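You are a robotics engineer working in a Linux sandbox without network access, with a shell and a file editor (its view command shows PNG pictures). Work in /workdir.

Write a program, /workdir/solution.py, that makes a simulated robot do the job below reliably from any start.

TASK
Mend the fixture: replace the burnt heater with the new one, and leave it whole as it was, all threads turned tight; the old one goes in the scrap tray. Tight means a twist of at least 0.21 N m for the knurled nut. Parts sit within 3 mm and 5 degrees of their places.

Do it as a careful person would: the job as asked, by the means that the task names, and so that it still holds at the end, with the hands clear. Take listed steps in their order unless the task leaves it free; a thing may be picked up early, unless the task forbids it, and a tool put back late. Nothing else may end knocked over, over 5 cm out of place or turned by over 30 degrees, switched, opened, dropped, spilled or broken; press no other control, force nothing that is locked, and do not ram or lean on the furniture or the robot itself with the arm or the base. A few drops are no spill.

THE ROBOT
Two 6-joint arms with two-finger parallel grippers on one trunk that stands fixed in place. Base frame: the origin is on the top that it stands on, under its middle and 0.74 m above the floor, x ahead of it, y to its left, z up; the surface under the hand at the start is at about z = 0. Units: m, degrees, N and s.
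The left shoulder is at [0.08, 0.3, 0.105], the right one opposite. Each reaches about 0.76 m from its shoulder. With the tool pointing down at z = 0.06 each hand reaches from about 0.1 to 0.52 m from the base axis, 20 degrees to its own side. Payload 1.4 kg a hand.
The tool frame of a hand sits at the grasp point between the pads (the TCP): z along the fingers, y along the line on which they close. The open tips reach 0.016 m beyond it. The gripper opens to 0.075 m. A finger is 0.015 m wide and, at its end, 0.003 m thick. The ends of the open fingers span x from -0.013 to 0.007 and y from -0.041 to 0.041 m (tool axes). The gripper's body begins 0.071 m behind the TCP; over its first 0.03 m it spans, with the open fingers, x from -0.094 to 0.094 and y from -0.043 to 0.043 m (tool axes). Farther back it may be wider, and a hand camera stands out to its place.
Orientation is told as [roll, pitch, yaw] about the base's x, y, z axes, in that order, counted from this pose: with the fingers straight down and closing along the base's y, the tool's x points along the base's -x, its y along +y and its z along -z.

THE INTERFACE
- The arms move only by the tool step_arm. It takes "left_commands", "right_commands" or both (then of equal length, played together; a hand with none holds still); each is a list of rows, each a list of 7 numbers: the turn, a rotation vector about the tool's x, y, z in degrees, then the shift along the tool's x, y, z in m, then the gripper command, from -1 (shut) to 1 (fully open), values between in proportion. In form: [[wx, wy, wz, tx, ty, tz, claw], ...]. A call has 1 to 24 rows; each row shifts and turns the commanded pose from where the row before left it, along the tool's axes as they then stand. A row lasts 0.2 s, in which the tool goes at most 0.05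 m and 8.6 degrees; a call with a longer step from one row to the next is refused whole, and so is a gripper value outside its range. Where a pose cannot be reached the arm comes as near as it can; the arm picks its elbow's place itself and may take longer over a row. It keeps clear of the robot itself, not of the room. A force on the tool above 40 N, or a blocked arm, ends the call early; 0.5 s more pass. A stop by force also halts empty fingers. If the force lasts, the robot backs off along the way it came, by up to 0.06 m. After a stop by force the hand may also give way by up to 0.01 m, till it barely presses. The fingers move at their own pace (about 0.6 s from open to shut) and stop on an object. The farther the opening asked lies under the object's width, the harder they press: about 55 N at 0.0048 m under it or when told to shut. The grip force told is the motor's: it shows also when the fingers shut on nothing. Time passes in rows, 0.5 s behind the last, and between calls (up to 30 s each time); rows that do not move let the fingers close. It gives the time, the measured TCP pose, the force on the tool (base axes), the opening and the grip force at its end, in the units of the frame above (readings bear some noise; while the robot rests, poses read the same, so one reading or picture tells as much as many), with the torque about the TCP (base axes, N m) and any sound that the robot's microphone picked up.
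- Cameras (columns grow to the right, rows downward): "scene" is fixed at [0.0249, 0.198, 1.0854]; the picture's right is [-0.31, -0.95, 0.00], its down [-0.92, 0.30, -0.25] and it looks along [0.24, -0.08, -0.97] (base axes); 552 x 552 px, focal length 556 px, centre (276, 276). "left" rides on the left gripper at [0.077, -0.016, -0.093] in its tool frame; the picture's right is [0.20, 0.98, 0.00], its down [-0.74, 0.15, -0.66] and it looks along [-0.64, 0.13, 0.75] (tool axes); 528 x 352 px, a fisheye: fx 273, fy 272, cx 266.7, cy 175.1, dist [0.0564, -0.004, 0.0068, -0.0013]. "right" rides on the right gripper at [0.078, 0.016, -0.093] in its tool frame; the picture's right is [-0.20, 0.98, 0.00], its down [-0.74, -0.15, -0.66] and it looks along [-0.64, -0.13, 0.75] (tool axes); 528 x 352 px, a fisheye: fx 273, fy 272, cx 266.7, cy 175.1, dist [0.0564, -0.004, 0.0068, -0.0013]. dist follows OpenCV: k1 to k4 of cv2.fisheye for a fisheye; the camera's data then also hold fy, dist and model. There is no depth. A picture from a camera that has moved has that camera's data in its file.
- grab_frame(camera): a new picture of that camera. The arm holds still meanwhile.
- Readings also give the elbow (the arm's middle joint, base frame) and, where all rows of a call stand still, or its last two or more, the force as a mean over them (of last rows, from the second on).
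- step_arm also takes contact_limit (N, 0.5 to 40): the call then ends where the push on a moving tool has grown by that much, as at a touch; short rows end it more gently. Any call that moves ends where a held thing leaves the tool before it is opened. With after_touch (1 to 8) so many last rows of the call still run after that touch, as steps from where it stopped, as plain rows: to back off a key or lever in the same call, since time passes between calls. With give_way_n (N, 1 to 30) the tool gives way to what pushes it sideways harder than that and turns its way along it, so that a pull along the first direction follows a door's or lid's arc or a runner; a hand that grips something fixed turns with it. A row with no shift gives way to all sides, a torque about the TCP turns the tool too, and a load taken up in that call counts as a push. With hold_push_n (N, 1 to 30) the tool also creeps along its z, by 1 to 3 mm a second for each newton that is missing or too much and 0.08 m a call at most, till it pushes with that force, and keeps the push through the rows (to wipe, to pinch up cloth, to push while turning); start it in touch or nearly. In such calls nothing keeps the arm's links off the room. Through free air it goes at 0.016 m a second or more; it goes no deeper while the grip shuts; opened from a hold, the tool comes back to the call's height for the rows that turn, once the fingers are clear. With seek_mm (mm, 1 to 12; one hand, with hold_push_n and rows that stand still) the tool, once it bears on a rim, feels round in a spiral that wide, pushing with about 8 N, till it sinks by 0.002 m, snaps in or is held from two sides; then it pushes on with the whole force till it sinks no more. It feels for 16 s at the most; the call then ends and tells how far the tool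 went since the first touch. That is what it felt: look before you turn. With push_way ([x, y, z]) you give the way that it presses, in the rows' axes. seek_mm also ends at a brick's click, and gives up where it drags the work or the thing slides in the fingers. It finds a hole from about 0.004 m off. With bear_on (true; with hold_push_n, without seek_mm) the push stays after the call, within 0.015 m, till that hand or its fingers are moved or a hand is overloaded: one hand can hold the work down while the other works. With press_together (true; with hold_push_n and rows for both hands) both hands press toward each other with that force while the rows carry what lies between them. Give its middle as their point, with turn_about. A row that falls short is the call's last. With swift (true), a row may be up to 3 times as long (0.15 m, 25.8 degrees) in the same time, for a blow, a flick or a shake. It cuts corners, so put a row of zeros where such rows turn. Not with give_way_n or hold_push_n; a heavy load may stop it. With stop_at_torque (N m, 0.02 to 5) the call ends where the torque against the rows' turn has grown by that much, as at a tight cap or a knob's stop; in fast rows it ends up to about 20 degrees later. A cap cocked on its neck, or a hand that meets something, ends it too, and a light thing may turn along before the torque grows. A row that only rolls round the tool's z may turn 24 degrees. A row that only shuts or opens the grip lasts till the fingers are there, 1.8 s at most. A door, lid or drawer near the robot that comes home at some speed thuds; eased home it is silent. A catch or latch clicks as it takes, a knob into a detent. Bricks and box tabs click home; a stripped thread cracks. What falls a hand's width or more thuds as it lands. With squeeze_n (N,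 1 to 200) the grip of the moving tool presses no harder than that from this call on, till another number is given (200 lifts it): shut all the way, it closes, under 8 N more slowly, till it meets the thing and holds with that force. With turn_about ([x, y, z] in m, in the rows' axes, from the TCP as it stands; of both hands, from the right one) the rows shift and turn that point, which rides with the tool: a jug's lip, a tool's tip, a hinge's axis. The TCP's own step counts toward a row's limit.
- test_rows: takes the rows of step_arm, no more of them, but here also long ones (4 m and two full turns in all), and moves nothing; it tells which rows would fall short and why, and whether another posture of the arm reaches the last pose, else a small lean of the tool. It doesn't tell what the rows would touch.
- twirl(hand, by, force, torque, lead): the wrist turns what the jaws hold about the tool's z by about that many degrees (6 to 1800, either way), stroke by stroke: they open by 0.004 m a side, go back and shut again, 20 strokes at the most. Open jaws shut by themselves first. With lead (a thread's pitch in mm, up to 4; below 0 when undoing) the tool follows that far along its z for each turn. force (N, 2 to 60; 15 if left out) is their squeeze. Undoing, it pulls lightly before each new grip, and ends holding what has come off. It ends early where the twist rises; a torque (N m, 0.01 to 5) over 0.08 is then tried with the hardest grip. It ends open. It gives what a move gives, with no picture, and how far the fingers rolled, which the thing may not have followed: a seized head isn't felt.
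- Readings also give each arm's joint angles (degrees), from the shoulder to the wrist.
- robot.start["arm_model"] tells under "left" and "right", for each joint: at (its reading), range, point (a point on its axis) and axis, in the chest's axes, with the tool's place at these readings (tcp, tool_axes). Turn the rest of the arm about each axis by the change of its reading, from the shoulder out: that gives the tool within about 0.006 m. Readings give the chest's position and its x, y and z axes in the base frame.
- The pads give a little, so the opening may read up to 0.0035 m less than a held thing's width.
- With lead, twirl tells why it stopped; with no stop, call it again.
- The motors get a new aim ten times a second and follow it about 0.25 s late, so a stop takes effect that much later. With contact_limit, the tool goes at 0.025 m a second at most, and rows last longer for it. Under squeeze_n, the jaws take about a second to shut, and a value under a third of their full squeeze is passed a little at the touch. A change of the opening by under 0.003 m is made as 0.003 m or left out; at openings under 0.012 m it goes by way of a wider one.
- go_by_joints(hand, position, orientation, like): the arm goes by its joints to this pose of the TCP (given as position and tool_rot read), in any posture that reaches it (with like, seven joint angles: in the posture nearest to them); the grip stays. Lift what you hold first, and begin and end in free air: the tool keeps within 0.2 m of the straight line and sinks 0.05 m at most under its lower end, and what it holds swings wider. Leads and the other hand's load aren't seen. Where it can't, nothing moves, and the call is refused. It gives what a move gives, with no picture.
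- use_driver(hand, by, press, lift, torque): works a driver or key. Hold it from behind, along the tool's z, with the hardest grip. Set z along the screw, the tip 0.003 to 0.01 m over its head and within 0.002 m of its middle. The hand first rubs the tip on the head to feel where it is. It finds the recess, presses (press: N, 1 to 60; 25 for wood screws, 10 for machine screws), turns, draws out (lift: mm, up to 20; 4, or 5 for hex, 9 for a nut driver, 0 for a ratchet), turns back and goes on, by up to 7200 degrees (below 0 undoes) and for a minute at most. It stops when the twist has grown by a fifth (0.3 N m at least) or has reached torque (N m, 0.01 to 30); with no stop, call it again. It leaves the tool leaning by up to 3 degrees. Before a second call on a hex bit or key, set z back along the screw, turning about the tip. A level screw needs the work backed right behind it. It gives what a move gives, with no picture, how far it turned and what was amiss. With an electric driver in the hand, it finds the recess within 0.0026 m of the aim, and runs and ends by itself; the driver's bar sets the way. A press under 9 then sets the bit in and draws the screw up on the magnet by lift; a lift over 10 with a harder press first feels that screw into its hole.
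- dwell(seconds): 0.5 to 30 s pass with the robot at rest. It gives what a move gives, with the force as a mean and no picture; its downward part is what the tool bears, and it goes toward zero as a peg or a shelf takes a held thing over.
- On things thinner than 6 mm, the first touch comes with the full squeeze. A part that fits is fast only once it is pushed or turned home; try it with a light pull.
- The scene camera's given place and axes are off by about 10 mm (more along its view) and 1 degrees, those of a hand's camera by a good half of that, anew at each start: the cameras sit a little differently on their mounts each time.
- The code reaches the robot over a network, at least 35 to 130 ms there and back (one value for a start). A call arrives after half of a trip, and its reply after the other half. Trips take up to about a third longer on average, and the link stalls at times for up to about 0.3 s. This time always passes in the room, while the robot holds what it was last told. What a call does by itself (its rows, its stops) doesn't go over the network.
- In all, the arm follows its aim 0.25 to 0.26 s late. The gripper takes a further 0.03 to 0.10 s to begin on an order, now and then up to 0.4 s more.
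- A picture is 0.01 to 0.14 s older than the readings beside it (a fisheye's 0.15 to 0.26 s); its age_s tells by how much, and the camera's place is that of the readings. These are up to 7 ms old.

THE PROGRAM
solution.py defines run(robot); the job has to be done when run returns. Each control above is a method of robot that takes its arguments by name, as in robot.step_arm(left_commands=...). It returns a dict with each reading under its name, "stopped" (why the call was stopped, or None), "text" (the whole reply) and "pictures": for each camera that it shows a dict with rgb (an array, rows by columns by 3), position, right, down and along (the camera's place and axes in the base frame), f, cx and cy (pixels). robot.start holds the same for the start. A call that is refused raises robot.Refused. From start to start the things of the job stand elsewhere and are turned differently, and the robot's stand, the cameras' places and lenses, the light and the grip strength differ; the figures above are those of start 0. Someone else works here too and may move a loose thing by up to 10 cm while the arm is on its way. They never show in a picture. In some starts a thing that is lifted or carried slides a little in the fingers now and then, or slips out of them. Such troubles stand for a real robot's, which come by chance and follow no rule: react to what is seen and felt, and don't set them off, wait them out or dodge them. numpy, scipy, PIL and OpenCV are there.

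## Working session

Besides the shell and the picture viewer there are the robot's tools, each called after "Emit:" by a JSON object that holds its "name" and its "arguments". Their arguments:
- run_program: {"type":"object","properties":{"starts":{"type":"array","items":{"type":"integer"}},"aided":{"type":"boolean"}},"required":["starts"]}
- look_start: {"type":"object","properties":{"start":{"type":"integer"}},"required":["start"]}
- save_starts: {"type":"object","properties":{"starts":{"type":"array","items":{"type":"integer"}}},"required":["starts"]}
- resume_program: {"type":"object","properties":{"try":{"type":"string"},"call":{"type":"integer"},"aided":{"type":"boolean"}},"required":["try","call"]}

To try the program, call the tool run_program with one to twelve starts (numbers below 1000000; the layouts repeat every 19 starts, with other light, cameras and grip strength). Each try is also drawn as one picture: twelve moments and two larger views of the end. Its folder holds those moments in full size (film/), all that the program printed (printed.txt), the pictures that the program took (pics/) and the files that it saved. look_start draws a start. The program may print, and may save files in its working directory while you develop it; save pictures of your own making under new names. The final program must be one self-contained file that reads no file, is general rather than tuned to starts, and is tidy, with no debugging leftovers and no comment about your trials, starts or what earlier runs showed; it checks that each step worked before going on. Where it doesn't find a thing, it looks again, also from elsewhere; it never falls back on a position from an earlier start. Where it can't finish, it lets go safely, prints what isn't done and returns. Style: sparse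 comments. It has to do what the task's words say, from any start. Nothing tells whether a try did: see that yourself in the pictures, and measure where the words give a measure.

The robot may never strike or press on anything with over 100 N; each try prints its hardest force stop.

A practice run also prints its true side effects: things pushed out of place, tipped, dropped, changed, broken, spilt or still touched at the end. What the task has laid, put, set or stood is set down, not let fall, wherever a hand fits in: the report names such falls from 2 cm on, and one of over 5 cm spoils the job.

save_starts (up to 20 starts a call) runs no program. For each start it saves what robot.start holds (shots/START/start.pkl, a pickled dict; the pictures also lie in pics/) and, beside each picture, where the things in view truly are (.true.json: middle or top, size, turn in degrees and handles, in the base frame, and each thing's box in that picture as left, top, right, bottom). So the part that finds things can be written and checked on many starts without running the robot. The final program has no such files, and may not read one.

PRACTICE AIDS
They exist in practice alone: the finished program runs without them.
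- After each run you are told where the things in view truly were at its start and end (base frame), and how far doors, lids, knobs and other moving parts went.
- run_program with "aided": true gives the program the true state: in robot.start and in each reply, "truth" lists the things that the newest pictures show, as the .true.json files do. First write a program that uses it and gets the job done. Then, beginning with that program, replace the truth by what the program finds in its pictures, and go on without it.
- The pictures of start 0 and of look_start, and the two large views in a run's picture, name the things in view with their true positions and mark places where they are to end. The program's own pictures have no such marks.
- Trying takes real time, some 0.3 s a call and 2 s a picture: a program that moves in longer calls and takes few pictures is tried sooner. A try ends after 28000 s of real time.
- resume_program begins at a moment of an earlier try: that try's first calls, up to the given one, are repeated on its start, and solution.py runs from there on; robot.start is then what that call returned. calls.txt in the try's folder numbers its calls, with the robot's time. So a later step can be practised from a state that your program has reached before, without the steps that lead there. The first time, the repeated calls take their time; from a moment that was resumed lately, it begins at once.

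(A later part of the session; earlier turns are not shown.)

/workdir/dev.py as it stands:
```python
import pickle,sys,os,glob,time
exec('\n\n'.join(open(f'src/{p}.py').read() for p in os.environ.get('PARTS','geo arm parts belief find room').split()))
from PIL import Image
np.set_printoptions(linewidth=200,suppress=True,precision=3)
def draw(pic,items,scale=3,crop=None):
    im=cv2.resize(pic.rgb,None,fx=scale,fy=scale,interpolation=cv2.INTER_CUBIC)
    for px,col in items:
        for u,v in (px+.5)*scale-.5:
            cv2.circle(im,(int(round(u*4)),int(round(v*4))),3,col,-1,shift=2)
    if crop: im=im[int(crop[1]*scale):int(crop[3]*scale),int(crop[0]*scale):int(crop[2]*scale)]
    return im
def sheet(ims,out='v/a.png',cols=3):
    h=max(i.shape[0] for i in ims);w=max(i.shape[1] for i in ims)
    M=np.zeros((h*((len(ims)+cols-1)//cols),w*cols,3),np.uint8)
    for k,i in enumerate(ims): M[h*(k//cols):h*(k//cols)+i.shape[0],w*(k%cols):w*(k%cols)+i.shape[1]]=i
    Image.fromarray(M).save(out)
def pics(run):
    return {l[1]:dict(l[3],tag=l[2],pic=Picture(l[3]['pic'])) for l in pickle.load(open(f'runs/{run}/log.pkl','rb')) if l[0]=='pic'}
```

```bash
cd /workdir && cat src/job.py src/main.py
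```

```text
# Handling parts

NEAR = 0.03


class Handler(Cell):
    def reaches(self, arm, place, height):
        bearing, distance, z, _ = arm.polar(place)
        return distance < REACH and arm.lean(arm.upright(bearing, distance, z + height, 45 * DEG)) < 1.5 * DEG

    def server(self, part):
        """The arm that works at a part's seat."""
        main, seat = self.nearest(self.fixture.pose), self.fixture.pose @ part.seat
        return main if main.polar(seat)[1] < 0.39 else self.nearest(seat)

    def plan_grasp(self, arm, part):
        """The part's pose in the tool's frame for the easiest grasp; long parts are best taken as before."""
        place = self.pose_of(part)
        self.chart(self.fixture if part in self.seated else part)
        scores = []
        for twist in np.arange(0, 2 * np.pi - 0.01, part.period or 15 * DEG):
            hold = inv(pose(UP * part.grasp, yaw=twist) @ FLIP)
            tool = place @ inv(hold)
            score = self.room.ease(arm, tool[None, :3, 3], yaw_of(tool), part.size[1] + 0.02)[0]
            if part.hold is not None and part.period > np.pi / 2 and norm(turn_of(inv(hold) @ part.hold)) < 1:
                score += 0.015
            scores.append((score - 0.01 * (arm.lean(raised(tool, NEAR)) / DEG - 1).clip(0) if score > -np.inf else score, hold))
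        score, hold = max(scores, key=lambda item: item[0])
        if score == -np.inf:
            raise Trouble(f"the {part.name} is out of reach")
        return hold

    def approach(self, arm, part):
        """Brings the open fingers round a part, and tells how they will hold it."""
        def goal():
            return self.pose_of(part) @ inv(hold)

        if not arm.ready:
            self.sight_in(arm)
        hold = self.plan_grasp(arm, part)
        arm.opening = WIDEST
        self.travel(arm, goal())
        self.sight(arm, part)
        arm.move(raised(goal(), NEAR))
        self.sight(arm, part)
        arm.grip(part.size[1] + 0.017)
        arm.settle(raised(goal(), NEAR), MM)
        arm.move(goal(), 0.008)
        self.sight(arm, part)
        arm.settle(goal(), 0.7 * MM)
        return hold

    def close(self, arm, part):
        arm.grip(0)
        if not arm.holds(part):
            raise Mishap(f"the fingers missed the {part.name}")

    def lift(self, arm, part, hold):
        """Takes a gripped part off its seat or the table."""
        entry = part.entry if part in self.seated else 0
        (self.seated if part in self.seated else self.standing).remove(part)
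        arm.load, part.hold = part, hold
        arm.move(raised(arm.tool(), entry + 0.012), 0.005, free=False)
        arm.move(raised(arm.tool(), 0.01), 0.005)
        self.look(arm)

    def take(self, arm, part):
        hold = self.approach(arm, part)
        self.close(arm, part)
        arm.relax()
        self.lift(arm, part, pose(apply(inv(arm.tool()), self.pose_of(part)[:3, 3]) * [1, 0, 1], hold[:3, :3]))

    def fetch(self, arm, part):
        """Gets a part into this hand, by way of the table if only the other one reaches it."""
        for _ in range(4):
            if arm.load is part:
                return
            if self.other(arm).load is part:
                self.park(self.other(arm), True)
            elif part in self.seated:
                self.take(self.server(part), part)
            else:
                self.take(arm if self.reaches(arm, part.pose, part.grasp + NEAR) else self.nearest(part.pose), part)
        raise Mishap(f"the {part.name} doesn't get to the {arm.name} hand")

    def let_go(self, arm, place=None):
        part = arm.load
        arm.relax()
        arm.load = None
        if place is None:
            self.seated.append(part)
        else:
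            self.stand(part, place)
        arm.grip(part.size[1] + 0.015)
        arm.move(raised(arm.tool(), NEAR), 0.008)
        arm.grip(WIDEST)

    def set_down(self, arm, place):
        """Lowers the load till it stands at a place."""
        part = arm.load
        self.travel(arm, place @ inv(part.hold))
        arm.move(raised(place @ inv(part.hold), NEAR))
        self.look(arm)
        goal = place @ inv(part.hold)
        arm.move(raised(goal, 0.008), 0.008)
        arm.settle(raised(goal, 0.008), 1.5 * MM)
        for depth in np.arange(4, 17, 3) * MM:
            arm.move(raised(goal, -depth), 0.004, free=False)
            if arm.tool()[2, 3] > goal[2, 3] - depth + 2.5 * MM:
                break
        landed = arm.tool() @ part.hold
        if landed[2, 3] > place[2, 3] + 0.008:
            self.room.block(place[:3, 3])
            raise Mishap(f"something lies under the {part.name}")
        self.let_go(arm, pose([*landed[:2, 3], place[2, 3]], yaw=yaw_of(landed)))
        self.sight(arm, part)

    def park(self, arm, shared=False):
        part = arm.load
        self.review()
        self.chart()
        for tool in self.room.spots(arm, part, self.other(arm), shared):
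            if arm.lean(raised(tool, NEAR)) < DEG:
                twist = yaw_of(FLIP @ part.hold)
                return self.set_down(arm, pose([*tool[:2, 3], 0], yaw=yaw_of(tool) + twist))
        raise Trouble(f"there is no room to put the {part.name} down")

    def insert(self, arm):
        """Lowers the load into its seat, or a nut onto its stud."""
        part = arm.load
        twists = np.arange(0, 2 * np.pi - 0.01, part.period or 15 * DEG)
        rolls = [arm.polar(self.fixture.pose @ part.seat @ pose(yaw=twist) @ inv(part.hold))[3] for twist in twists]
        if part in self.nuts:
            twist = twists[np.argmin(np.abs(np.array(rolls) - 95 * DEG))]
        else:
            twist = 0 if part.period > np.pi / 2 and abs(rolls[0]) < 108 * DEG else twists[np.argmin(np.abs(rolls))]
        part.sits = part.seat = part.seat @ pose(yaw=twist)

        def goal(height):
            return raised(self.fixture.pose @ part.seat @ inv(part.hold), height)

        def height():
            return (inv(self.fixture.pose @ part.seat) @ arm.tool() @ part.hold)[2, 3]

        weight = (1, 1, 0.3, 0.02, 0.02, 0.02 + 0.3 * part.size[0])
        self.travel(arm, goal(0))
        self.look(arm)
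        for _ in range(4):
            arm.move(goal(part.entry + 0.014), 0.012)
            self.look(arm)
            arm.move(goal(part.entry + 0.004), 0.005)
            arm.settle(goal(part.entry + 0.004), weight=weight)
            self.look(arm)
            arm.settle(goal(part.entry + 0.004), weight=weight)
            arm.move(goal(part.entry - 0.006), 0.003, free=False)
            for radius in (1.2 * MM, 2.2 * MM):
                if height() < part.entry - 0.002:
                    break
                angles = np.linspace(0, 2 * np.pi, 11)
                ring = [pose([radius * np.cos(a), radius * np.sin(a), 0]) @ goal(part.entry - 0.006) for a in angles]
                arm.follow(arm.trace([*ring, goal(part.entry - 0.006)]), free=False)
            if height() < part.entry - 0.002:
                if part in self.nuts:
                    return
                arm.move(goal(-0.004), 0.003, free=False)
                if height() < 0.002:
                    return
            arm.move(goal(part.entry + 0.008), 0.004, free=False)
        raise Mishap(f"the {part.name} doesn't go in")

    def recover(self):
        """Gets the working hand clear after a mishap, and finds what it has lost."""
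        for arm in self.arms:
            if arm.out:
                arm.grip(0 if arm.load else max(arm.opening, arm.gap + 0.015))
                lost = arm.load if arm.load and not arm.holds(arm.load) else None
                if lost:
                    fall = arm.tool() @ lost.hold
                    arm.load = None
                    self.stand(lost, pose([*fall[:2, 3], 0], yaw=yaw_of(fall)), 40, 30)
                self.rise(arm)
                if lost:
                    arm.grip(WIDEST)
                    self.hunt([lost], 0.3)


# The job

LEAD = 1.25 * MM / (2 * np.pi)
THREAD = 7.4 * MM
STROKE = 114 * DEG
TIGHT = 0.4


class Job(Handler):
    def over(self, nut):
        return raised(self.pose_of(nut), nut.grasp)

    def regrip(self, arm, nut, roll, look):
        """Takes a new hold on a nut at one end of the wrist's stroke; tells the wrist's own friction."""
        arm.grip(nut.size[1] + 0.015)
        arm.roll(self.over(nut), roll)
        friction = abs(arm.twist)
        if look:
            self.sight(arm, nut)
        arm.settle(arm.upright(*arm.polar(self.over(nut))[:3], roll), 1.2 * MM)
        self.close(arm, nut)
        return friction

    def spin(self, arm, nut, roll, bias):
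        """Turns the gripped nut, following its thread with a light pull or push."""
        start = arm.polar(arm.tool())[3]
        arm.roll(raised(self.over(nut), bias), roll, (roll - start) * LEAD, free=False)
        nut.sits = raised(nut.sits, (arm.polar(arm.tool())[3] - start) * LEAD)

    def caught(self, arm):
        """Tells by a light pull whether the gripped nut is on its thread; if so, the pull is let go."""
        aim, z = arm.aim, arm.tool()[2, 3]
        arm.move(raised(arm.tool(), 0.014), 0.004, free=False)
        if arm.tool()[2, 3] - z > 0.005:
            return False
        arm.send([aim])
        return True

    def unscrew(self, arm, nut):
        self.approach(arm, nut)
        for stroke in range(20):
            self.regrip(arm, nut, -STROKE, stroke % 3 == 0)
            hold = pose(UP * (arm.tool()[2, 3] - nut.sits[2, 3])) @ FLIP
            self.spin(arm, nut, STROKE, 0)
            nut.sits = raised(nut.seat, min(nut.rise(), THREAD))
            if nut.rise() > THREAD / 2 and not self.caught(arm):
                return self.lift(arm, nut, hold)
        raise Trouble("a nut doesn't come off")

    def start_thread(self, arm, nut):
        self.insert(arm)
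        nut.sits = raised(nut.seat, THREAD)
        start = arm.polar(arm.tool())[3]
        arm.roll(at_height(self.fixture.pose @ nut.seat, arm.tool()[2, 3] - 0.003), -STROKE, -MM, free=False)
        if not self.caught(arm):
            raise Mishap("the nut's thread hasn't caught")
        nut.sits = raised(nut.seat, THREAD - (start + STROKE) * LEAD)
        self.let_go(arm)

    def run_down(self, arm, nut):
        """Turns a nut till it is tight. The bar rocks on the heat sink, so the first one only goes to its place."""
        alone = any(other not in self.seated for other in self.nuts)
        self.approach(arm, nut)
        for stroke in range(18):
            friction, roll = self.regrip(arm, nut, STROKE, stroke % 3 == 0), STROKE
            while roll > 5 * DEG - STROKE:
                slack = nut.rise() if alone else sum(other.rise() for other in self.nuts) - 0.6 * MM
                roll = max(roll - max(slack / LEAD, 15 * DEG), -STROKE)
                self.spin(arm, nut, roll, -MM if slack > 0.5 * MM else 0)
                if arm.twist > friction + TIGHT or nut.rise() < (0.1 * MM if alone else -3 * MM):
                    tight = arm.twist > friction + TIGHT
                    arm.relax()
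                    arm.grip(nut.size[1] + 0.015)
                    arm.move(raised(arm.tool(), NEAR), 0.008)
                    return tight or alone
        return False

    def take_off(self, part):
        arm = self.server(part)
        if part in self.seated:
            (self.unscrew if part in self.nuts else self.take)(arm, part)
        if arm.load:
            self.park(arm)

    def scrapped(self, part):
        return part in self.standing and (np.abs(apply(inv(self.tray.pose), part.pose[:3, 3])) < self.tray.size / 2 - 0.015)[:2].all()

    def scrap(self, part):
        arm = self.server(part)
        if not self.reaches(arm, self.tray.pose, part.grasp + 2 * NEAR):
            arm = self.nearest(self.tray.pose)
        if not self.scrapped(part):
            self.fetch(arm, part)
            self.travel(arm, arm.upright(*arm.polar(self.tray.pose)[:3], 0))
            self.sight(arm, self.tray)
            options = [raised(self.tray.pose, TRAY_FLOOR) @ pose(yaw=k * np.pi / 2) for k in range(4)]
            self.set_down(arm, min(options, key=lambda option: abs(arm.polar(option @ inv(part.hold))[3])))
        self.travel(arm, arm.upright(*arm.polar(self.tray.pose)[:3], 0))
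        self.sight(arm, self.tray)
        self.sight(arm, part)
        if not self.scrapped(part):
            raise Mishap(f"the {part.name} isn't in the tray")

    def confirm(self, arm, part):
        sits = self.check_seat(arm, part)
        if sits is None:
            raise Mishap(f"the {part.name} doesn't show in its seat")
        expected, part.sits = part.sits, sits
        if not part.in_place():
            raise Mishap(f"the {part.name} doesn't sit right")
        part.sits = expected

    def put_in(self, part):
        arm = self.server(part)
        if part not in self.seated or not part.in_place():
            self.fetch(arm, part)
            self.insert(arm)
            self.let_go(arm)
        self.confirm(arm, part)

    def screw_on(self, nut):
        arm = self.server(nut)
        if nut not in self.seated:
            self.fetch(arm, nut)
            self.start_thread(arm, nut)
        if not self.run_down(arm, nut):
            raise Trouble("a nut doesn't get tight")
        if nut.rise() > 3 * MM:
            self.unscrew(arm, nut)
            raise Mishap("the nut jams on its thread")
        self.confirm(arm, nut)

    def steps(self):
        return [
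            ("find the things", self.survey),
            *((f"take off the {part.name}", self.take_off, part) for part in (*self.nuts, self.bar, self.sink)),
            ("scrap the burnt heater", self.scrap, self.old),
            *((f"put in the {part.name}", self.put_in, part) for part in (self.new, self.sink, self.bar)),
            *(("screw on a nut", self.screw_on, nut) for nut in self.nuts),
            ("tighten the first nut", self.screw_on, self.nuts[0]),
            ("clear the hands", self.retire),
        ]

    def retire(self):
        for arm in self.arms:
            if arm.load:
                self.park(arm)
            self.withdraw(arm)

    def persist(self, action, *parts):
        for attempt in range(8):
            try:
                if attempt:
                    self.recover()
                return action(*parts)
            except Mishap as mishap:
                print("Trying again:", mishap)
        raise Trouble("too many mishaps")
def run(robot):
    job = Job(robot)
    steps = job.steps()
    try:
        while steps:
            job.persist(*steps[0][1:])
            steps.pop(0)
        print("The fixture is mended.")
    except (Trouble, robot.Refused) as trouble:
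        print(f"Stopped: {trouble}. Not done: {', '.join(step[0] for step in steps)}.")
        try:
            job.recover()
            job.persist(job.retire)
        except (Mishap, Trouble, robot.Refused) as trouble:
            print(f"The hands aren't clear: {trouble}.")
```

```bash
cd /workdir && cat src/parts.py src/belief.py src/find.py src/room.py; cat devtop.py build.py exp5.py
```

```text
# The things, in mm, each with its origin under its middle; x runs along the bar

POSTS, PINS = (-80, 80), (-49, 49)
TRAY_FLOOR = 4 * MM


def hexagon(diameter, x):
    angles = np.arange(6) * np.pi / 3 + np.pi / 6
    return np.c_[np.cos(angles), np.sin(angles)] * diameter / 2 + [x, 0]


def rounded(length, width, radius):
    angles = np.arange(4)[:, None] * np.pi / 2 + np.linspace(np.pi, 1.5 * np.pi, 4)
    middles = oblong(length - 2 * radius, width - 2 * radius)[:, None]
    return (middles + radius * np.stack([np.cos(angles), np.sin(angles)], -1)).reshape(-1, 2)


class Thing:
    """period is the turn after which it looks the same; grasp and entry are heights over its foot:
    that of the TCP, and that by which it must rise to be clear of its seat."""

    def __init__(self, name, shape, size, colour, period=180, seat=(0, 0, 0), grasp=0, entry=0):
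        self.name, self.shape, self.colour = name, shape, colour
        self.size, self.period = np.array(size) * MM, period * DEG
        self.seat, self.grasp, self.entry = pose(np.array(seat) * MM), grasp * MM, entry * MM
        self.face = lattice(np.linspace(-0.32, 0.32, 5), [-0.25, 0, 0.25], [1]) * self.size
        self.core = shape.points - (shape.points - UP * self.size / 2) * 4 * MM / self.size
        self.sits, self.pose, self.hold = self.seat, None, None

    def rise(self):
        return self.sits[2, 3] - self.seat[2, 3]

    def in_place(self):
        shift, spin = np.split(nudge_of(inv(self.seat) @ self.sits), 2)
        return norm(shift) < 3.5 * MM and norm(spin if self.period else spin[:2]) < 4.5 * DEG

    def correct(self, change):
        self.pose = self.pose @ pose([*change[:2], 0], yaw=change[2])


def make_fixture():
    shape = prism(oblong(209.3, 109.1), 0, 11.6, "t") + prism(oblong(60, 60), 11.6, 25.9) + mark(oblong(36.9, 36.9), 25.9)
    for post, pin, clamp in zip(POSTS, PINS, (-112.8, 112.8)):
        shape += prism(hexagon(13.9, post), 11.6, 67.5, "st") + prism(circle(7.7, post), 67.5, 95.7, "st")
        shape += prism(circle(12, pin), 11.6, 44.2, "st") + prism(circle(4.7, pin), 44.2, 57.5, "st")
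        shape += prism(oblong(24.6, 20.3, clamp), 0, 15.4, "t") + prism(hexagon(11, clamp * 1.03), 15.4, 20, "t")
    fixture = Thing("fixture", shape, (250, 110, 109), "blue")
    fixture.face = lattice(np.linspace(-50, 50, 7), [-6, 6], [84.7]) * MM
    return fixture


def make_nut(post):
    shape = prism(circle(29.6), 14.3, 24) + prism(circle(16.3), 0, 14.3, "sb")
    return Thing("nut", shape, (29.6, 29.6, 24), "dark", 0, (post, 0, 85), 22, 10.7)


def make_bar():
    shape = sum((mark(circle(10.3, post), 11) for post in POSTS), prism(oblong(188, 26.1), 0, 11))
    return Thing("load bar", shape, (188, 26.1, 11), "blue", 180, (0, 0, 73.7), 18.5, 22)


def make_sink():
    shape = prism(oblong(111.6, 53.7), 0, 6.1) + prism(oblong(80, 53.7), 6.1, 27, "s")
    shape += Shape([row for x in (-40, 40) for row in line([x, -26.8, 27], [x, 26.8, 27], UP, [np.sign(x), 0, 0])])
    shape = sum((mark(circle(6.8, pin), 6.1) for pin in PINS), shape)
    return Thing("heat sink", shape, (111.6, 53.7, 27), "grey", 180, (0, 0, 46), 25, 11.5)


def make_heater(name, colour):
    return Thing(name, prism(oblong(31.8, 31.8), 0, 28), (31.8, 31.8, 28), colour, 90, (0, 0, 18), 28, 8)


def make_tray():
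    return Thing("tray", prism(rounded(130, 100, 10), 0, 28), (130, 100, 28), "red")
# What is where

DRIFT_SPREAD = np.array([0.12, 0.12, 0.15, 0.2, 0.2, 0.2]) * DEG
ARM_SPREAD = np.r_[np.array([2, 1.5, 2, 2.5, 2.5, 2.5]) * DEG, DRIFT_SPREAD, np.array([6, 6, 3]) * MM, np.array([1.5, 1.5, 0.1]) * DEG, [1.5 * MM] * 3]
SCENE_SPREAD = np.r_[np.array([12, 12, 18]) * MM, [1.2 * DEG] * 3]
PLAY = np.array([0.1, 0.03, 0.05, 0.1, 0.15, 0.15]) * DEG


class Overview:
    name, load = "scene", None

    def __init__(self, robot):
        self.robot, self.pose = robot, Picture(robot.start["pictures"]["scene"]).pose

    def camera(self):
        return self.pose

    def sway(self, point):
        return rigid_sway(point - self.pose[:3, 3])

    def correct(self, change):
        self.pose = pose(self.pose[:3, 3] + change[:3], turn(change[3:]) @ self.pose[:3, :3])

    def grab(self):
        return Picture(self.robot.grab_frame(camera="scene")["pictures"]["scene"])


class Belief:
    """A Kalman filter over the errors of the cameras' poses and the places of resting things."""

    def __init__(self):
        self.slots, self.cov = {}, np.zeros((0, 0))

    def reset(self, owner, spreads):
        if owner not in self.slots:
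            self.slots[owner] = len(self.cov) + np.arange(len(spreads))
            self.cov = np.pad(self.cov, (0, len(spreads)))
        slot = self.slots[owner]
        self.cov[slot, :] = self.cov[:, slot] = 0
        self.cov[slot, slot] = np.square(spreads)

    def doubt(self, thing, shift, angle):
        slot = self.slots[thing]
        self.cov[slot, slot] += np.square([shift * MM, shift * MM, angle * DEG])

    def age(self, arm):
        """Lets go of what was known of an arm's passing errors as it moves."""
        slot, keep = self.slots[arm][6:12], np.exp(-norm(arm.moved) / (60 * DEG))
        self.cov[slot, :] *= keep
        self.cov[:, slot] *= keep
        self.cov[slot, slot] += (1 - keep**2) * DRIFT_SPREAD**2 + PLAY**2 * np.minimum(arm.moved / (0.3 * DEG), 1)
        arm.drift, arm.moved = arm.drift * keep, np.zeros(6)

    def expect(self, eye, thing):
        """The thing's pose in the camera's frame, its covariance, and how it hangs on the unknowns."""
        H = np.zeros((6, len(self.cov)))
        H[:, self.slots[eye]] = -np.kron(np.eye(2), thing.pose[:3, :3].T) @ eye.sway(thing.pose[:3, 3])
        H[[0, 1, 5], self.slots[thing]] = 1
        return inv(eye.camera()) @ thing.pose, H @ self.cov @ H.T + spread(0.2, 0.1), H

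    def vagueness(self, arm, thing):
        """How well the fingers' place is known against a thing."""
        _, slack, _ = self.expect(arm, thing)
        lever = rigid_sway((inv(thing.pose) @ arm.tool())[:3, 3])[:3]
        return np.trace(lever @ slack @ lever.T) ** 0.5

    def update(self, eye, thing, fit):
        total = np.zeros(len(self.cov))
        for _ in range(3):
            guess, slack, H = self.expect(eye, thing)
            gain = self.cov @ H.T @ np.linalg.inv(slack)
            change = gain @ (nudge_of(inv(guess) @ fit.view) + H @ total) - total
            total += change
            for owner, slot in self.slots.items():
                owner.correct(change[slot])
        self.cov -= gain @ (slack - np.linalg.inv(np.linalg.inv(slack) + fit.info)) @ gain.T
        self.cov = (self.cov + self.cov.T) / 2
# Finding things


def likeness(picture, thing, fit):
    """How far a fit looks like the thing standing on the table, from 0 to 1."""
    face = picture.shows(thing.colour, apply(fit.view, thing.face)).mean()
    body = np.zeros(picture.size[::-1], np.uint8)
    pixels = picture.project(apply(fit.view, thing.shape.points))
    cv2.fillConvexPoly(body, cv2.convexHull(np.rint(pixels).astype(np.int32)), 1)
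    near, far = (cv2.dilate(body, np.ones((n, n), np.uint8)) for n in (5, 11))
    table = (picture.colours["table"] | picture.colours["red"])[far > near].mean() if (far > near).any() else 0
    return fit.found * min(1, face / 0.7) * min(1, 0.2 + table / 0.6) * min(1, fit.length / 12)


def search(picture, camera, thing, shape, screen, spots):
    """The best (likeness, pose, fit) for a thing at any of the spots."""
    back = inv(camera)
    spots = spots[picture.shows(thing.colour, apply(back, spots + UP * thing.face[0, 2]))]
    rim = np.flatnonzero(shape.face_a[:, 2] > 0.9)
    rim = rim[shape.points[rim, 2] > 0.7 * thing.face[0, 2]]
    rim = rim[:: max(1, len(rim) // 40)]
    scores, places = [np.zeros(0)], [np.zeros((0, 4))]
    for yaw in np.arange(0, thing.period + 0.001, min(30 * DEG, 0.012 / thing.size[0])):
        R = turn(UP * yaw).T
        share = picture.shows(thing.colour, apply(back, spots[:, None] + thing.face @ R)).mean(1)
        likely = spots[share > 0.45]
        points = apply(back, likely[:, None] + shape.points[rim] @ R)
        scores.append(picture.support(points, shape.steps[rim] @ R @ camera[:3, :3], 3 if picture.dist is None else 9) + 0.3 * share[share > 0.45])
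        places.append(np.c_[likely, np.full(len(likely), yaw)])
    scores, places = np.concatenate(scores), np.concatenate(places)
    tilt = 1.2 if picture.dist is None else 3
    slack = np.diag(np.square([4 * MM, 4 * MM, 3 * MM, tilt * DEG, tilt * DEG, min(8 * DEG, 0.007 / thing.size[0])]))
    best = (0, None, None)
    for _ in range(10):
        if not len(scores):
            break
        place = places[scores.argmax()]
        fit = match([(picture, shape, screen)], back @ pose(place[:3], yaw=place[3]), slack)
        found = camera @ fit.view
        best = max(best, (likeness(picture, thing, fit), pose([*found[:2, 3], 0], yaw=yaw_of(found)), fit), key=lambda x: x[0])
        others = norm(places[:, :3] - place[:3], axis=1) > 0.6 * thing.size[1]
        scores, places = scores[others], places[others]
    return best
# Where there is room

CELL, CORNER, CELLS = 0.005, np.array([-0.1, -0.85]), np.array([160, 340])
LEVELS = np.array([0, 12, 25, 40, 60, 85, 115, 150, 200]) * MM
AMPLE = 0.025
REACH = 0.425


def cell_of(points):
    at = np.clip(np.rint((points[..., :2] - CORNER) / CELL).astype(int), 0, CELLS - 1)
    return at[..., 0], at[..., 1]


def underside(gap):
    """Points on the lower side of the hand, in the tool's frame."""
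    points = [*lattice(np.linspace(-94, 100, 9), [-45, 0, 45], [-71]), *lattice([-69, -30, 7], [-65, 65], [-57])]
    for z, far, out in ((16, -8, 3), (3, -18, 5), (-10, -29, 8), (-30, -46, 16), (-49, -63, 24)):
        points += [*lattice(np.linspace(far, 6, 3), np.array([-1, 1]) * (gap / MM / 2 + out), [z])]
    return np.array(points) * MM


class Room:
    """How high anything may stand on each patch: no higher than the lowest line of sight to bare table."""

    def __init__(self):
        self.cells = np.c_[lattice(*map(np.arange, CELLS)) * CELL + CORNER, np.zeros(CELLS.prod())]
        self.top = np.ones(len(self.cells))
        self.distances = None

    def carve(self, picture, camera):
        for level in LEVELS[LEVELS < camera[2, 3] - 0.04]:
            unsure = np.flatnonzero(self.top > level)
            self.top[unsure[picture.shows("bare", apply(inv(camera), self.cells[unsure] + UP * level))]] = level

    def block(self, place):
        self.top[norm(self.cells - place, axis=1) < 0.04] = 0.06

    def seen_bare(self, spots):
        return self.top.reshape(CELLS)[cell_of(spots)] == 0

    def chart(self, standing, ignored=()):
        """Works out the distances to obstacles; known things are given as (shape, pose)."""
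        top, known, sky = self.top.copy(), np.zeros(len(self.top)), pose(-UP * 100)
        for shapes, counts in ((standing, 1), (ignored, 0)):
            for shape, T in shapes:
                near = np.flatnonzero(norm(self.cells[:, :2] - T[:2, 3], axis=1) < 0.17)
                rays = apply(sky, self.cells[near])
                top[near[shape.bulk(0.018).depth(sky @ T, rays) < 2]] = 0
                known[near] = np.maximum(known[near], counts * 100 * (1 - shape.bulk(0.002).depth(sky @ T, rays).clip(0, 1)))
        top = np.maximum(top, known).reshape(CELLS)
        self.distances = np.array([cv2.distanceTransform((top <= level).astype(np.uint8), cv2.DIST_L2, 5) for level in LEVELS]) * CELL - CELL / 2

    def clearance(self, points):
        """The least sideways distance of each set of points from anything that reaches up to them."""
        level = np.searchsorted(LEVELS, points[..., 2] - 0.006).clip(1) - 1
        return self.distances[(level, *cell_of(points))].min(-1)

    def ease(self, arm, places, yaw, gap):
        """How easily the upright hand works at each place, in metres of spare room."""
        offset = places[:, :2] - arm.base
        distance, bearing = norm(offset, axis=1), np.arctan2(offset[:, 1], offset[:, 0])
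        roll = np.abs(wrap(yaw - bearing))
        room = self.clearance(places[:, None] + apply(pose(yaw=yaw) @ FLIP, underside(gap)))
        strain = 0.15 * (distance - 0.36).clip(0) + 0.4 * (0.21 - distance).clip(0) + 0.002 * roll**2 + 0.002 * bearing**4
        return np.where((roll < 108 * DEG) & (distance > 0.155) & (distance < 0.45), room.clip(max=AMPLE) - strain, -np.inf)

    def spots(self, arm, part, other, shared):
        """Tool poses that set the held part down in the clear, best first; shared ones suit the other arm too."""
        places = np.c_[lattice(np.arange(0.06, 0.5, 0.01), np.arange(-0.72, 0.72, 0.01)), np.full(44 * 144, part.grasp)]
        for user in (arm, other) if shared else (arm,):
            places = places[norm(places[:, :2] - user.base, axis=1) < REACH - 0.012]
        foot = lattice(np.linspace(-0.5, 0.5, 9), [-0.5, 0, 0.5], [0]) * part.size - UP * part.grasp
        tall = self.clearance(places[:, None] + UP * 0.14) - 0.1
        cost = 0.02 * norm(places[:, :2] - arm.tool()[:2, 3], axis=1)
        if not shared:
            cost += 0.1 * (0.45 - norm(places[:, :2] - other.base, axis=1)).clip(0, 0.08)
        gap, yaws, scores = part.size[1] + 0.02, np.arange(24) * 15 * DEG, []
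        for yaw in yaws:
            around = self.clearance(places[:, None] + foot @ turn(UP * yaw).T) - 0.02
            score = self.ease(arm, places, yaw, gap) + np.minimum(np.minimum(around, tall) - AMPLE, 0) - cost
            if shared:
                score += np.max([self.ease(other, places, yaw + k * part.period, gap) for k in range(4)], 0)
            scores.append(np.where(around > -0.012, score, -np.inf))
        scores = np.array(scores)
        for index in np.argsort(-scores, None)[:200]:
            which, where = np.unravel_index(index, scores.shape)
            if scores[which, where] > -np.inf:
                yield pose(places[where], yaw=yaws[which]) @ FLIP
import pickle, time, sys, base64, zlib, io, traceback
np.set_printoptions(linewidth=200, suppress=True, precision=1)
LOG = []
TRACE = open('trace.txt', 'w', buffering=1)
_print = print
def print(*a, **k):
    _print(*a, **k, file=TRACE)
    if str(a[0]).startswith(('Trying', '  !', '  ~', 'Stopped', 'calls')): _print(*a, **k)
class Spy:
    def __init__(s, robot):
        s.r = robot; s.n = 0; s.start = robot.start; s.Refused = robot.Refused; s.last = robot.start; s.truth = robot.start.get('truth'); s.watch = 0
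    def __getattr__(s, k):
        if k.startswith('__'): raise AttributeError(k)
        f = getattr(s.r, k)
        def g(**kw):
            out = f(**kw); s.n += 1
            if 't' in out: s.last = out
            LOG.append(('call', s.n, k, kw, {a: b for a, b in out.items() if a != 'pictures'}))
            if k == 'grab_frame':
                s.pic = out['pictures'][kw['camera']]; s.truth = out.get('truth')
                LOG.append(('raw', s.n, kw['camera'], s.pic))
            if k == 'grab_frame' and s.watch:
                s.watch -= 1; print('  ! truth', [(t['name'], t.get('centre'), t['yaw'], t.get('tilt')) for t in s.truth or [] if any(w in t['name'] for w in s.what)])
            if 'left the tool' in (out.get('stopped') or ''):
                s.what = [a.load.name for a in s.job.arms if a.load]; s.watch = 1 if s.what else 0
                print('  ! at', [(a.load.name, out[a.name + '_position']) for a in s.job.arms if a.load])
            if out.get('stopped') or 'out of reach' in out['text']: print('  !', s.n, k, out.get('stopped'), [l[:200] for l in out['text'].split('\n') if 'reach' in l])
            for l in out['text'].split('\n'):
                if 'sound' in l or 'heard' in l: print('  ~', s.n, l[:200])
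            return out
        return g
CLASSES = {c.__name__: c for c in (Shape, Arm, Thing, Overview, Belief, Room, Job)}
class Out(pickle.Pickler):
    def persistent_id(s, o):
        if isinstance(o, Spy): return 'robot'
        if isinstance(o, type) and CLASSES.get(o.__name__) is o: return o.__name__
    def reducer_override(s, o):
        if CLASSES.get(type(o).__name__) is type(o): return object.__new__, (type(o),), {k: (None if k == 'distances' else v) for k, v in o.__dict__.items()}
        return NotImplemented
class In(pickle.Unpickler):
    def persistent_load(s, i): return R if i == 'robot' else CLASSES[i]
def checkpoint(job, name, extra=None):
    b = io.BytesIO(); Out(b).dump((job, R.n, name, extra)); open(f'ck_{name}_{R.n}.bin', 'wb').write(zlib.compress(b.getvalue()))
def traced(cls, name, show):
    f = getattr(cls, name)
    def g(*a, **k):
        before = show(*a, **k)
        if before is not None and not hasattr(before, 'send'): print(R.n, '%.0fs' % R.last['t'], before); return f(*a, **k)
        if before is None: return f(*a, **k)
        next(before); out = f(*a, **k)
        try: before.send(out)
        except StopIteration: pass
        return out
    setattr(cls, name, g)
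FITS = []
_match = match
def match(*a):
    f = _match(*a); FITS.append(f); del FITS[:-3]; return f
def rel(job, eye, thing): return inv(thing.pose) @ (eye.tool() if eye in job.arms else eye.camera())
def s_observe(job, eye, picture, thing):
    before = rel(job, eye, thing); seen = yield
    f = FITS[-1]; after = rel(job, eye, thing)
    print('   ', R.n, eye.name[0], thing.name, 'seen' if seen else 'NOT SEEN', '%.2f/%d' % (f.found, f.length), 'd', (after - before)[:3, 3] / MM, turn_of(after @ inv(before)) / DEG, 'at', after[:3, 3] / MM, 'v %.1f' % (job.belief.vagueness(eye, thing) / MM) if eye in job.arms else '')
    LOG.append(('fit', R.n, thing.name, dict(view=f.view, info=f.info, found=f.found, camera=eye.camera(), pose=thing.pose, seated=[(p.name, p.sits) for p in job.seated], gap=getattr(eye, 'gap', 0), mount=getattr(eye, 'mount', None), q=getattr(eye, 'q', None), load=eye.load and (eye.load.name, eye.load.hold), truth=R.truth)))
def s_discover(job, eye, picture, thing, radius):
    ok = yield
    print('   ', R.n, eye.name[0], 'search', thing.name, (thing.pose[:2, 3] / MM, round(yaw_of(thing.pose) / DEG)) if ok else 'NONE')
def s_hold(job, arm, picture):
    before = arm.load.hold; f = yield
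    h = arm.load.hold
    print('   ', R.n, 'hold %.2f/%d' % (f.found, f.length), h[:3, 3] / MM, turn_of(h @ inv(before)) / DEG)
    LOG.append(('hold', R.n, arm.load.name, dict(view=f.view, found=f.found, gap=arm.gap, mount=arm.mount)))
def s_seat(job, arm, part):
    s = yield
    print('   ', R.n, 'SEAT', part.name, ['%.2f/%d' % (f.found, f.length) for f in FITS[-2:]], None if s is None else nudge_of(inv(part.seat) @ s) / np.r_[[MM] * 3, [DEG] * 3], 'expected rise %.1f' % (part.rise() / MM), [(t['centre'], t['yaw'], t['tilt']) for t in R.truth or [] if part.name in t['name']])
    if s is not None: LOG.append(('hold', R.n, part.name, dict(view=inv(arm.camera()) @ job.fixture.pose @ s, found=0, gap=arm.gap, mount=arm.mount)))
def s_mount(arm):
    ok = yield
    print('   ', R.n, 'mount', ok, '%.2f' % FITS[-1].found, nudge_of(arm.mount @ inv(arm.told_mount)) / np.r_[[MM] * 3, [DEG] * 3])
def s_move(arm, goal, step=0.025, **o):
    yield
    if o.get('free') is False: print('   ', R.n, 'contact move err', (arm.tool() - goal)[:3, 3] / MM, turn_of(arm.tool() @ inv(goal)) / DEG, 'z %.1f' % (arm.tool()[2, 3] / MM))
def s_settle(arm, goal, *a, **o):
    n = R.n; yield
    print('   ', R.n, 'settled in', R.n - n, (arm.tool() - goal)[:3, 3] / MM, turn_of(arm.tool() @ inv(goal)) / DEG)
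def s_roll(arm, place, roll, *a, **o):
    yield
    if o.get('free') is False: print('   ', R.n, 'rolled to %.1f' % (arm.polar(arm.tool())[3] / DEG), 'lag %.2f' % ((arm.aim - arm.motor)[5] / DEG), (arm.tool() - place)[:3, 3] / MM, 'Tz', R.last[arm.name + '_torque'][2], 'gap', arm.gap)
traced(Cell, 'observe', s_observe); traced(Cell, 'discover', s_discover); traced(Cell, 'check_hold', s_hold); traced(Arm, 'find_mount', s_mount)
traced(Cell, 'check_seat', s_seat); traced(Arm, 'move', s_move); traced(Arm, 'settle', s_settle); traced(Arm, 'roll', s_roll)
traced(Job, 'unscrew', lambda j, a, p: f'UNSCREW {a.name}'); traced(Job, 'run_down', lambda j, a, p: f'RUN DOWN {a.name} {p.rise()/MM:.1f}')
traced(Job, 'take', lambda j, a, p: f'TAKE {p.name} {a.name}')
traced(Job, 'set_down', lambda j, a, p: f'SET DOWN {a.load.name} {p[:3,3]/MM} {yaw_of(p)/DEG:.0f}')
traced(Job, 'insert', lambda j, a: f'INSERT {a.load.name}')
traced(Job, 'let_go', lambda j, a, *r: f'LET GO {a.load.name}')
def run(robot):
    global R
    R = Spy(robot); t0 = time.time()
    try:
        if RESUME: job, R.n, name, extra = In(io.BytesIO(zlib.decompress(base64.b64decode(RESUME)))).load()
        else: job, name = Job(R), None
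        R.job = job; work(job, name)
    except Exception as e: traceback.print_exc(file=TRACE); print('Stopped', repr(e))
    finally:
        print('calls', R.n, 'sim', R.last['t'], 'real %.0f' % (time.time() - t0))
        pickle.dump(LOG, open('log.pkl', 'wb'))
def work(job, name):
    for i, step in list(enumerate(job.steps()))[int(name or 0):]:
        checkpoint(job, str(i)); print('STEP', i, step[0])
        job.persist(*step[1:])
"""build.py [--resume RUN STEP] files... : dev build; build.py --final"""
import sys,base64,zlib
parts='geo arm parts belief find room cell job'.split()
src='\n\n'.join(open(f'src/{p}.py').read() for p in parts)
args=sys.argv[1:]
if args[:1]==['--final']: src+='\n\n'+open('src/main.py').read();args=[]
elif args[:1]==['--resume']:
    import glob
    f=glob.glob(f'runs/{args[1]}/ck_{args[2]}_*.bin')[0];print('resume at call',f.split('_')[-1][:-4])
    src+='\n\nRESUME=%r\n'%base64.b64encode(open(f,'rb').read()).decode();args=args[3:]
else: src+='\n\nRESUME=None\n'
for f in args: src+='\n\n'+open(f).read()
open('solution.py','w').write(src)
def ring(arm, centre, radii, n=10):
    path = [pose([r * np.cos(a), r * np.sin(a), 0]) @ centre for r in radii for a in np.arange(n) * 2 * np.pi / n]
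    arm.follow(arm.trace([*path, centre]), free=False)
def work(job, name):
    for a in job.arms: a.stickiness, a.last_way, a.corridor = np.full(6, 0.92), np.zeros(6), 0.267
    part = {6: job.new, 7: job.sink, 8: job.bar, 9: job.nuts[0], 10: job.nuts[1]}[int(name)]
    arm = job.server(part); job.persist(job.fetch, arm, part)
    twists = np.arange(0, 2 * np.pi - 0.01, part.period or 15 * DEG)
    rolls = [arm.polar(job.fixture.pose @ part.seat @ pose(yaw=twist) @ inv(part.hold))[3] for twist in twists]
    part.seat = part.seat @ pose(yaw=twists[np.argmin(np.abs(np.array(rolls) - (95 * DEG if part in job.nuts else 0)))])
    goal = lambda h, off=(0, 0): pose([*off, 0]) @ raised(job.fixture.pose @ part.seat @ inv(part.hold), h)
    at = lambda: (inv(job.fixture.pose @ part.seat) @ arm.tool() @ part.hold)[:3, 3]
    weight = (1, 1, 0.3, 0.02, 0.02, 0.02 + 0.3 * part.size[0])
    job.travel(arm, goal(0)); job.look(arm)
    for k in range(24):
        off = (2.5 * MM if k >= 12 else 0) * np.array([np.cos(k * 1.05), np.sin(k * 1.05)])
        arm.move(goal(part.entry + 0.014), 0.012); job.look(arm)
        arm.move(goal(part.entry + 0.004, off), 0.005); arm.settle(goal(part.entry + 0.004, off), weight=weight)
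        res = [at() / MM]
        arm.move(goal(part.entry - 0.005, off), 0.003, free=False)
        res.append(at() / MM); bias = np.zeros(2)
        for _ in range(4):
            if at()[2] < part.entry - 0.003: break
            bias += 1.2 * (goal(0) - arm.tool())[:2, 3]
            arm.move(goal(part.entry - 0.005, bias), 0.003, free=False); res.append(at() / MM)
        _print(k, 'IN' if at()[2] < part.entry - 0.003 else 'out', *res, arm.stickiness * 10 if k % 6 == 5 else '')
        arm.move(raised(arm.tool(), part.entry + 0.012 - at()[2]), 0.004, free=False)
        arm.swing(goal(part.entry + 0.04))
```

```bash
cd /workdir; ls runs; cat sub.py tview.py tzoom.py tcalls.py
```

```text
002_start0
003_start0
004_start1
004_start5
005_start1
005_start5
006_start0
006_start13
006_start5
006_start8
007_start0
008_start0
009_start0
012_start0
012_start12
012_start18
012_start3
012_start5
012_start8
013_start3
014_start3
015_start3
016_start19
016_start20
016_start21
016_start23
016_start25
016_start26
016_start28
016_start29
016_start30
016_start32
016_start33
016_start34
017_start22
017_start24
017_start27
017_start31
017_start35
017_start36
017_start37
017_start40
017_start45
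017_start51
017_start54
017_start56
018_start40
019_start40
def sub(f,a,b):
    s=open(f).read();assert s.count(a)==1,(f,a,s.count(a));open(f,'w').write(s.replace(a,b))
import os
os.environ['PARTS']='geo arm parts belief find room cell'
exec(open('dev.py').read())
MAKE={'nut':lambda:make_nut(0),'load bar':make_bar,'heat sink':make_sink,'burnt heater':lambda:make_heater('b','dark'),'new heater':lambda:make_heater('n','copper'),'tray':make_tray,'fixture':make_fixture}
TH={k:f() for k,f in MAKE.items()}
def load(run):
    L=pickle.load(open(f'runs/{run}/log.pkl','rb'))
    return L,{e[1]:e for e in L if e[0]=='raw'}
def sight_of(e,raw):
    d=e[3];pic=Picture(raw[e[1]][3]);shape=TH[e[2]].shape;screen=Shape()
    if e[0]=='fit' and e[2]=='fixture':
        for n,s in d['seated']: shape=shape+TH[n].shape.moved(s)
    if d.get('mount') is not None:
        screen=fingers(d['gap'],d['mount'][1,3]).bulk(MM).moved(inv(d['mount']))
        if d.get('load'): screen=screen+TH[d['load'][0]].shape.bulk(2*MM).moved(inv(d['mount'])@d['load'][1])
    return pic,shape,screen
def overlay(sight,view,scale=2):
    pic,shape,screen=sight
    i=shape.showing(pic,view,screen)
    px,nm,w=pic.outline(apply(view,shape.points[i]),shape.steps[i]@view[:3,:3].T)
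    o,s=pic.edges_near(px,nm,2);f=(s*np.exp(-.5*o**2)).max(1)
    return draw(pic,[(px[f>.35],(0,255,0)),(px[f<=.35],(255,0,0))],scale)
if __name__=='__main__':
    ims=[]
    for a in sys.argv[1:]:
        run,call,name=a.split(':');L,raw=load(run)
        if name=='raw': ims.append(cv2.resize(raw[int(call)][3]['rgb'],None,fx=2,fy=2,interpolation=cv2.INTER_CUBIC));continue
        e=[e for e in L if e[0] in('fit','hold') and e[1]==int(call) and name in e[2]][-1]
        ims.append(overlay(sight_of(e,raw),e[3]['view']))
    sheet(ims,cols=2)
exec(open('tview.py').read().split("if __name__")[0])
ims=[];C={}
for a in sys.argv[1:]:
    run,call,name=a.split(':')
    if run not in C: C[run]=load(run)
    L,raw=C[run]
    e=[e for e in L if e[0] in('fit','hold') and e[1]==int(call) and name in e[2]][-1]
    s=sight_of(e,raw);v=e[3]['view'];im=overlay(s,v,4)
    c=s[0].project(apply(v,UP*TH[e[2]].size[2]/2))*4
    x,y=np.clip(c-220,0,np.array(im.shape[1::-1])-440).astype(int)
    ims.append(im[y:y+440,x:x+440])
sheet(ims,cols=4)
import pickle,sys,numpy as np
run,a,b=sys.argv[1],int(sys.argv[2]),int(sys.argv[3]);key=sys.argv[4] if len(sys.argv)>4 else None
L=pickle.load(open(f'runs/{run}/log.pkl','rb'))
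for e in L:
    if e[0]=='call' and a<=e[1]<=b:
        r=e[4]
        if e[2]=='grab_frame': print(e[1],'pic',e[3]['camera'],[(t['name'],t.get('centre'),t['yaw'],t.get('tilt')) for t in r.get('truth',[]) if key and key in t['name']]);continue
        s='left' if 'left_commands' in e[3] else 'right'
        print(e[1],r['t'],s[0],len(e[3][s+'_commands']),'rows',r[s+'_position'],r[s+'_tool_rot'],'gap',r[s+'_finger_gap'],r[s+'_grasp_force'],'F',r[s+'_wrist_force'],(r['stopped'] or '')[:50],[l for l in r['text'].split('\n') if not l.startswith(('t:','left','right','chest','stopped'))] or '')
```

```bash
cd /workdir && cat runs/019_start40/printed.txt | cut -c1-220 | head -60; cat terr.py tgather.py
```

```text
0 IN [-0.7 -0.8 12.7] [1.4 2.6 6. ] [-0.7  0.2  5.8] [-0.4 -1.2  3.7] 
1 IN [ 0.1 -0.2 12.2] [0.5 0.2 6.8] [0.3 0.2 6.6] [0.2 0.4 6.5] [-0.6 -0.2  5. ] 
2 out [-0.5  0.1 11.1] [ 0.4 -0.1  7. ] [0.4 0.1 6.7] [0.3 0.2 6.7] [0.3 0.2 6.7] [0.3 0.2 6.7] 
3 out [ 1.1  1.  11.2] [0.8 1.7 7.7] [0.5 1.2 7.2] [0.4 1.1 7.1] [0.3 0.9 7. ] [-0.   0.2  6.9] 
4 out [ 0.3  0.1 10. ] [0.7 0.6 7.6] [0.8 0.6 7.4] [0.7 0.9 7.2] [-2.2  0.9  7.4] [-1.9 -0.1  7.2] 
5 IN [ 0.9  0.5 11.5] [-0.5 -0.8  3.4] [ 9.4  8.8  8.6  9.2  9.  11.6]
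6 IN [-0.1 -0.4 11.1] [0.5 1.6 7.4] [-0.6 -0.4  6. ] [ 0.  -0.   3.6] 
7 IN [-0.4 -0.3 11. ] [ 0.2 -0.9  4. ] 
8 IN [ 0.3 -0.1 11.6] [-0.2  0.   2.5] 
9 IN [ 0.2  0.  10.5] [-0.2 -0.4  4.9] 
10 IN [ 0.  -0.4 12. ] [-0.2 -0.1  1.7] 
11 out [ 0.4  0.  12.8] [0.4 0.6 7.2] [-0.1 -0.4  6.9] [-0.1 -0.1  6.7] [-0.1 -0.1  6.7] [-0.2 -0.   6.7] [ 9.4  9.1  8.6  9.4  8.5 12.9]
12 IN [ 0.8 -1.2 11.8] [ 0.4 -3.2  8.9] [ 0.2 -3.   8.7] [-0.4  0.2  3.2] 
13 IN [ 2.1 -1.2 11.9] [3.5 0.8 8.4] [-0.9 -0.4  4. ] 
14 out [2.4 1.5 9.6] [1.9 2.1 7.5] [1.2 1.1 7. ] [0.7 0.9 6.9] [0.2 0.6 7. ] [-0.2 -0.1  6.6] 
15 out [ 0.1  2.4 11.9] [-0.1  2.5  7.6] [-1.3  0.1  6.6] [-0.8 -0.3  6.6] [-0.9 -0.2  6.5] [-0.3 -0.1  6.4] 
16 out [-2.3  1.9 11.4] [-1.8  1.9  7.3] [-0.2  0.8  6.9] [-0.2  0.9  6.7] [-0.2  0.9  6.5] [-0.7 -1.   6.7] 
17 out [-2.4 -1.4 11.6] [-1.4 -0.5  8.8] [-0.3 -0.7  8.2] [-0.2 -0.5  8.6] [ 0.1 -0.1  8.3] [-0.3 -0.4  8.3] [ 9.4  9.1  8.6  9.5  9.  13. ]
18 IN [ 0.3 -2.7 11.3] [-0.4 -4.2  7.5] [-0.5  0.8  5.4] [-0.2  1.5  4.6] 
19 IN [ 2.4 -1.6 10.5] [ 0.5 -4.3  7.5] [-0.1  0.8  6.4] [-0.4  1.   5.6] [-0.3  1.2  4.1] 
20 IN [ 2.3  1.4 12.7] [2.6 1.4 8. ] [-0.8 -0.3  5.1] [-0.9 -0.4  5.1] [-0.2 -0.4  2.2] 
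21 IN [-0.1  2.6 12.1] [-0.7  0.7  2. ] 
22 IN [-2.6  1.2 12. ] [-3.   0.6  7.6] [ 1.  -1.3  4.7] 
23 IN [-1.9 -1.1 11.7] [-2.4 -1.5  7.5] [0.7 0.5 3.5] [10.1  9.2  8.6  9.5  9.  11.7]
calls 645 sim 1136.8 real 479
exec(open('tview.py').read().split("if __name__")[0])
H=pickle.load(open('H.pkl','rb'))
np.set_printoptions(precision=1,suppress=True,linewidth=200)
for n in TH:
    E=np.array([(apply(h['hold'],UP*TH[n].size[2]/2)-h['true'])/MM for h in H if h['name']==n and h['near']])
    if len(E): print(n,len(E),'mean',E.mean(0),'sd',E.std(0),'max',abs(E).max(0))
for h in H:
    if h['name']=='new heater' and h['run'] in('017_start40','017_start51') and h['near'] and h['call']%2: print(h['run'],h['call'],apply(h['hold'],UP*.014)/MM,h['true']/MM,h['tilt'])
"""collects held-part pictures with true hold"""
exec(open('tview.py').read().split("if __name__")[0])
import glob
out=[]
KEY={'nut':'nut','load bar':'bar','heat sink':'sink','burnt heater':'burnt','new heater':'new heater'}
for f in sorted(sum((glob.glob(f'runs/{r}_*/log.pkl') for r in sys.argv[2:]),[])):
    run=f.split('/')[1];L,raw=load(run)
    t0=next(e for e in L if e[0]=='fit' and e[3]['truth'] and any('bar' in t['name'] for t in e[3]['truth']))[3]
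    b=[t for t in t0['truth'] if 'bar' in t['name']][0]
    for e in L:
        if e[0]=='fit' and e[2]=='fixture' and e[3]['load'] and e[3]['found']>.38:
            d=e[3];F=pose([*b['centre'][:2],0],yaw=b['yaw']*DEG)
            if abs(wrap(yaw_of(F)-yaw_of(d['pose'])))>1: F=F@pose(yaw=np.pi)
            tool=F@inv(d['pose'])@d['camera']@inv(d['mount']);name,hold=d['load']
            mid=apply(tool@hold,UP*TH[name].size[2]/2)
            ts=[t for t in d['truth'] if KEY[name] in t['name'] and norm(mid-t['centre'])<.02]
            if not ts: continue
            t=ts[0];c=np.array(t['centre'])+(UP*.0005 if 'bar' in name else 0)
            out.append(dict(run=run,call=e[1],name=name,hold=hold,true=apply(inv(tool),c),tilt=t['tilt'],tool=tool,near=norm(tool[:2,3]-F[:2,3])<.1,pic=raw[e[1]][3],gap=d['gap'],mount=d['mount']))
pickle.dump(out,open(sys.argv[1],'wb'));print(len(out))
```

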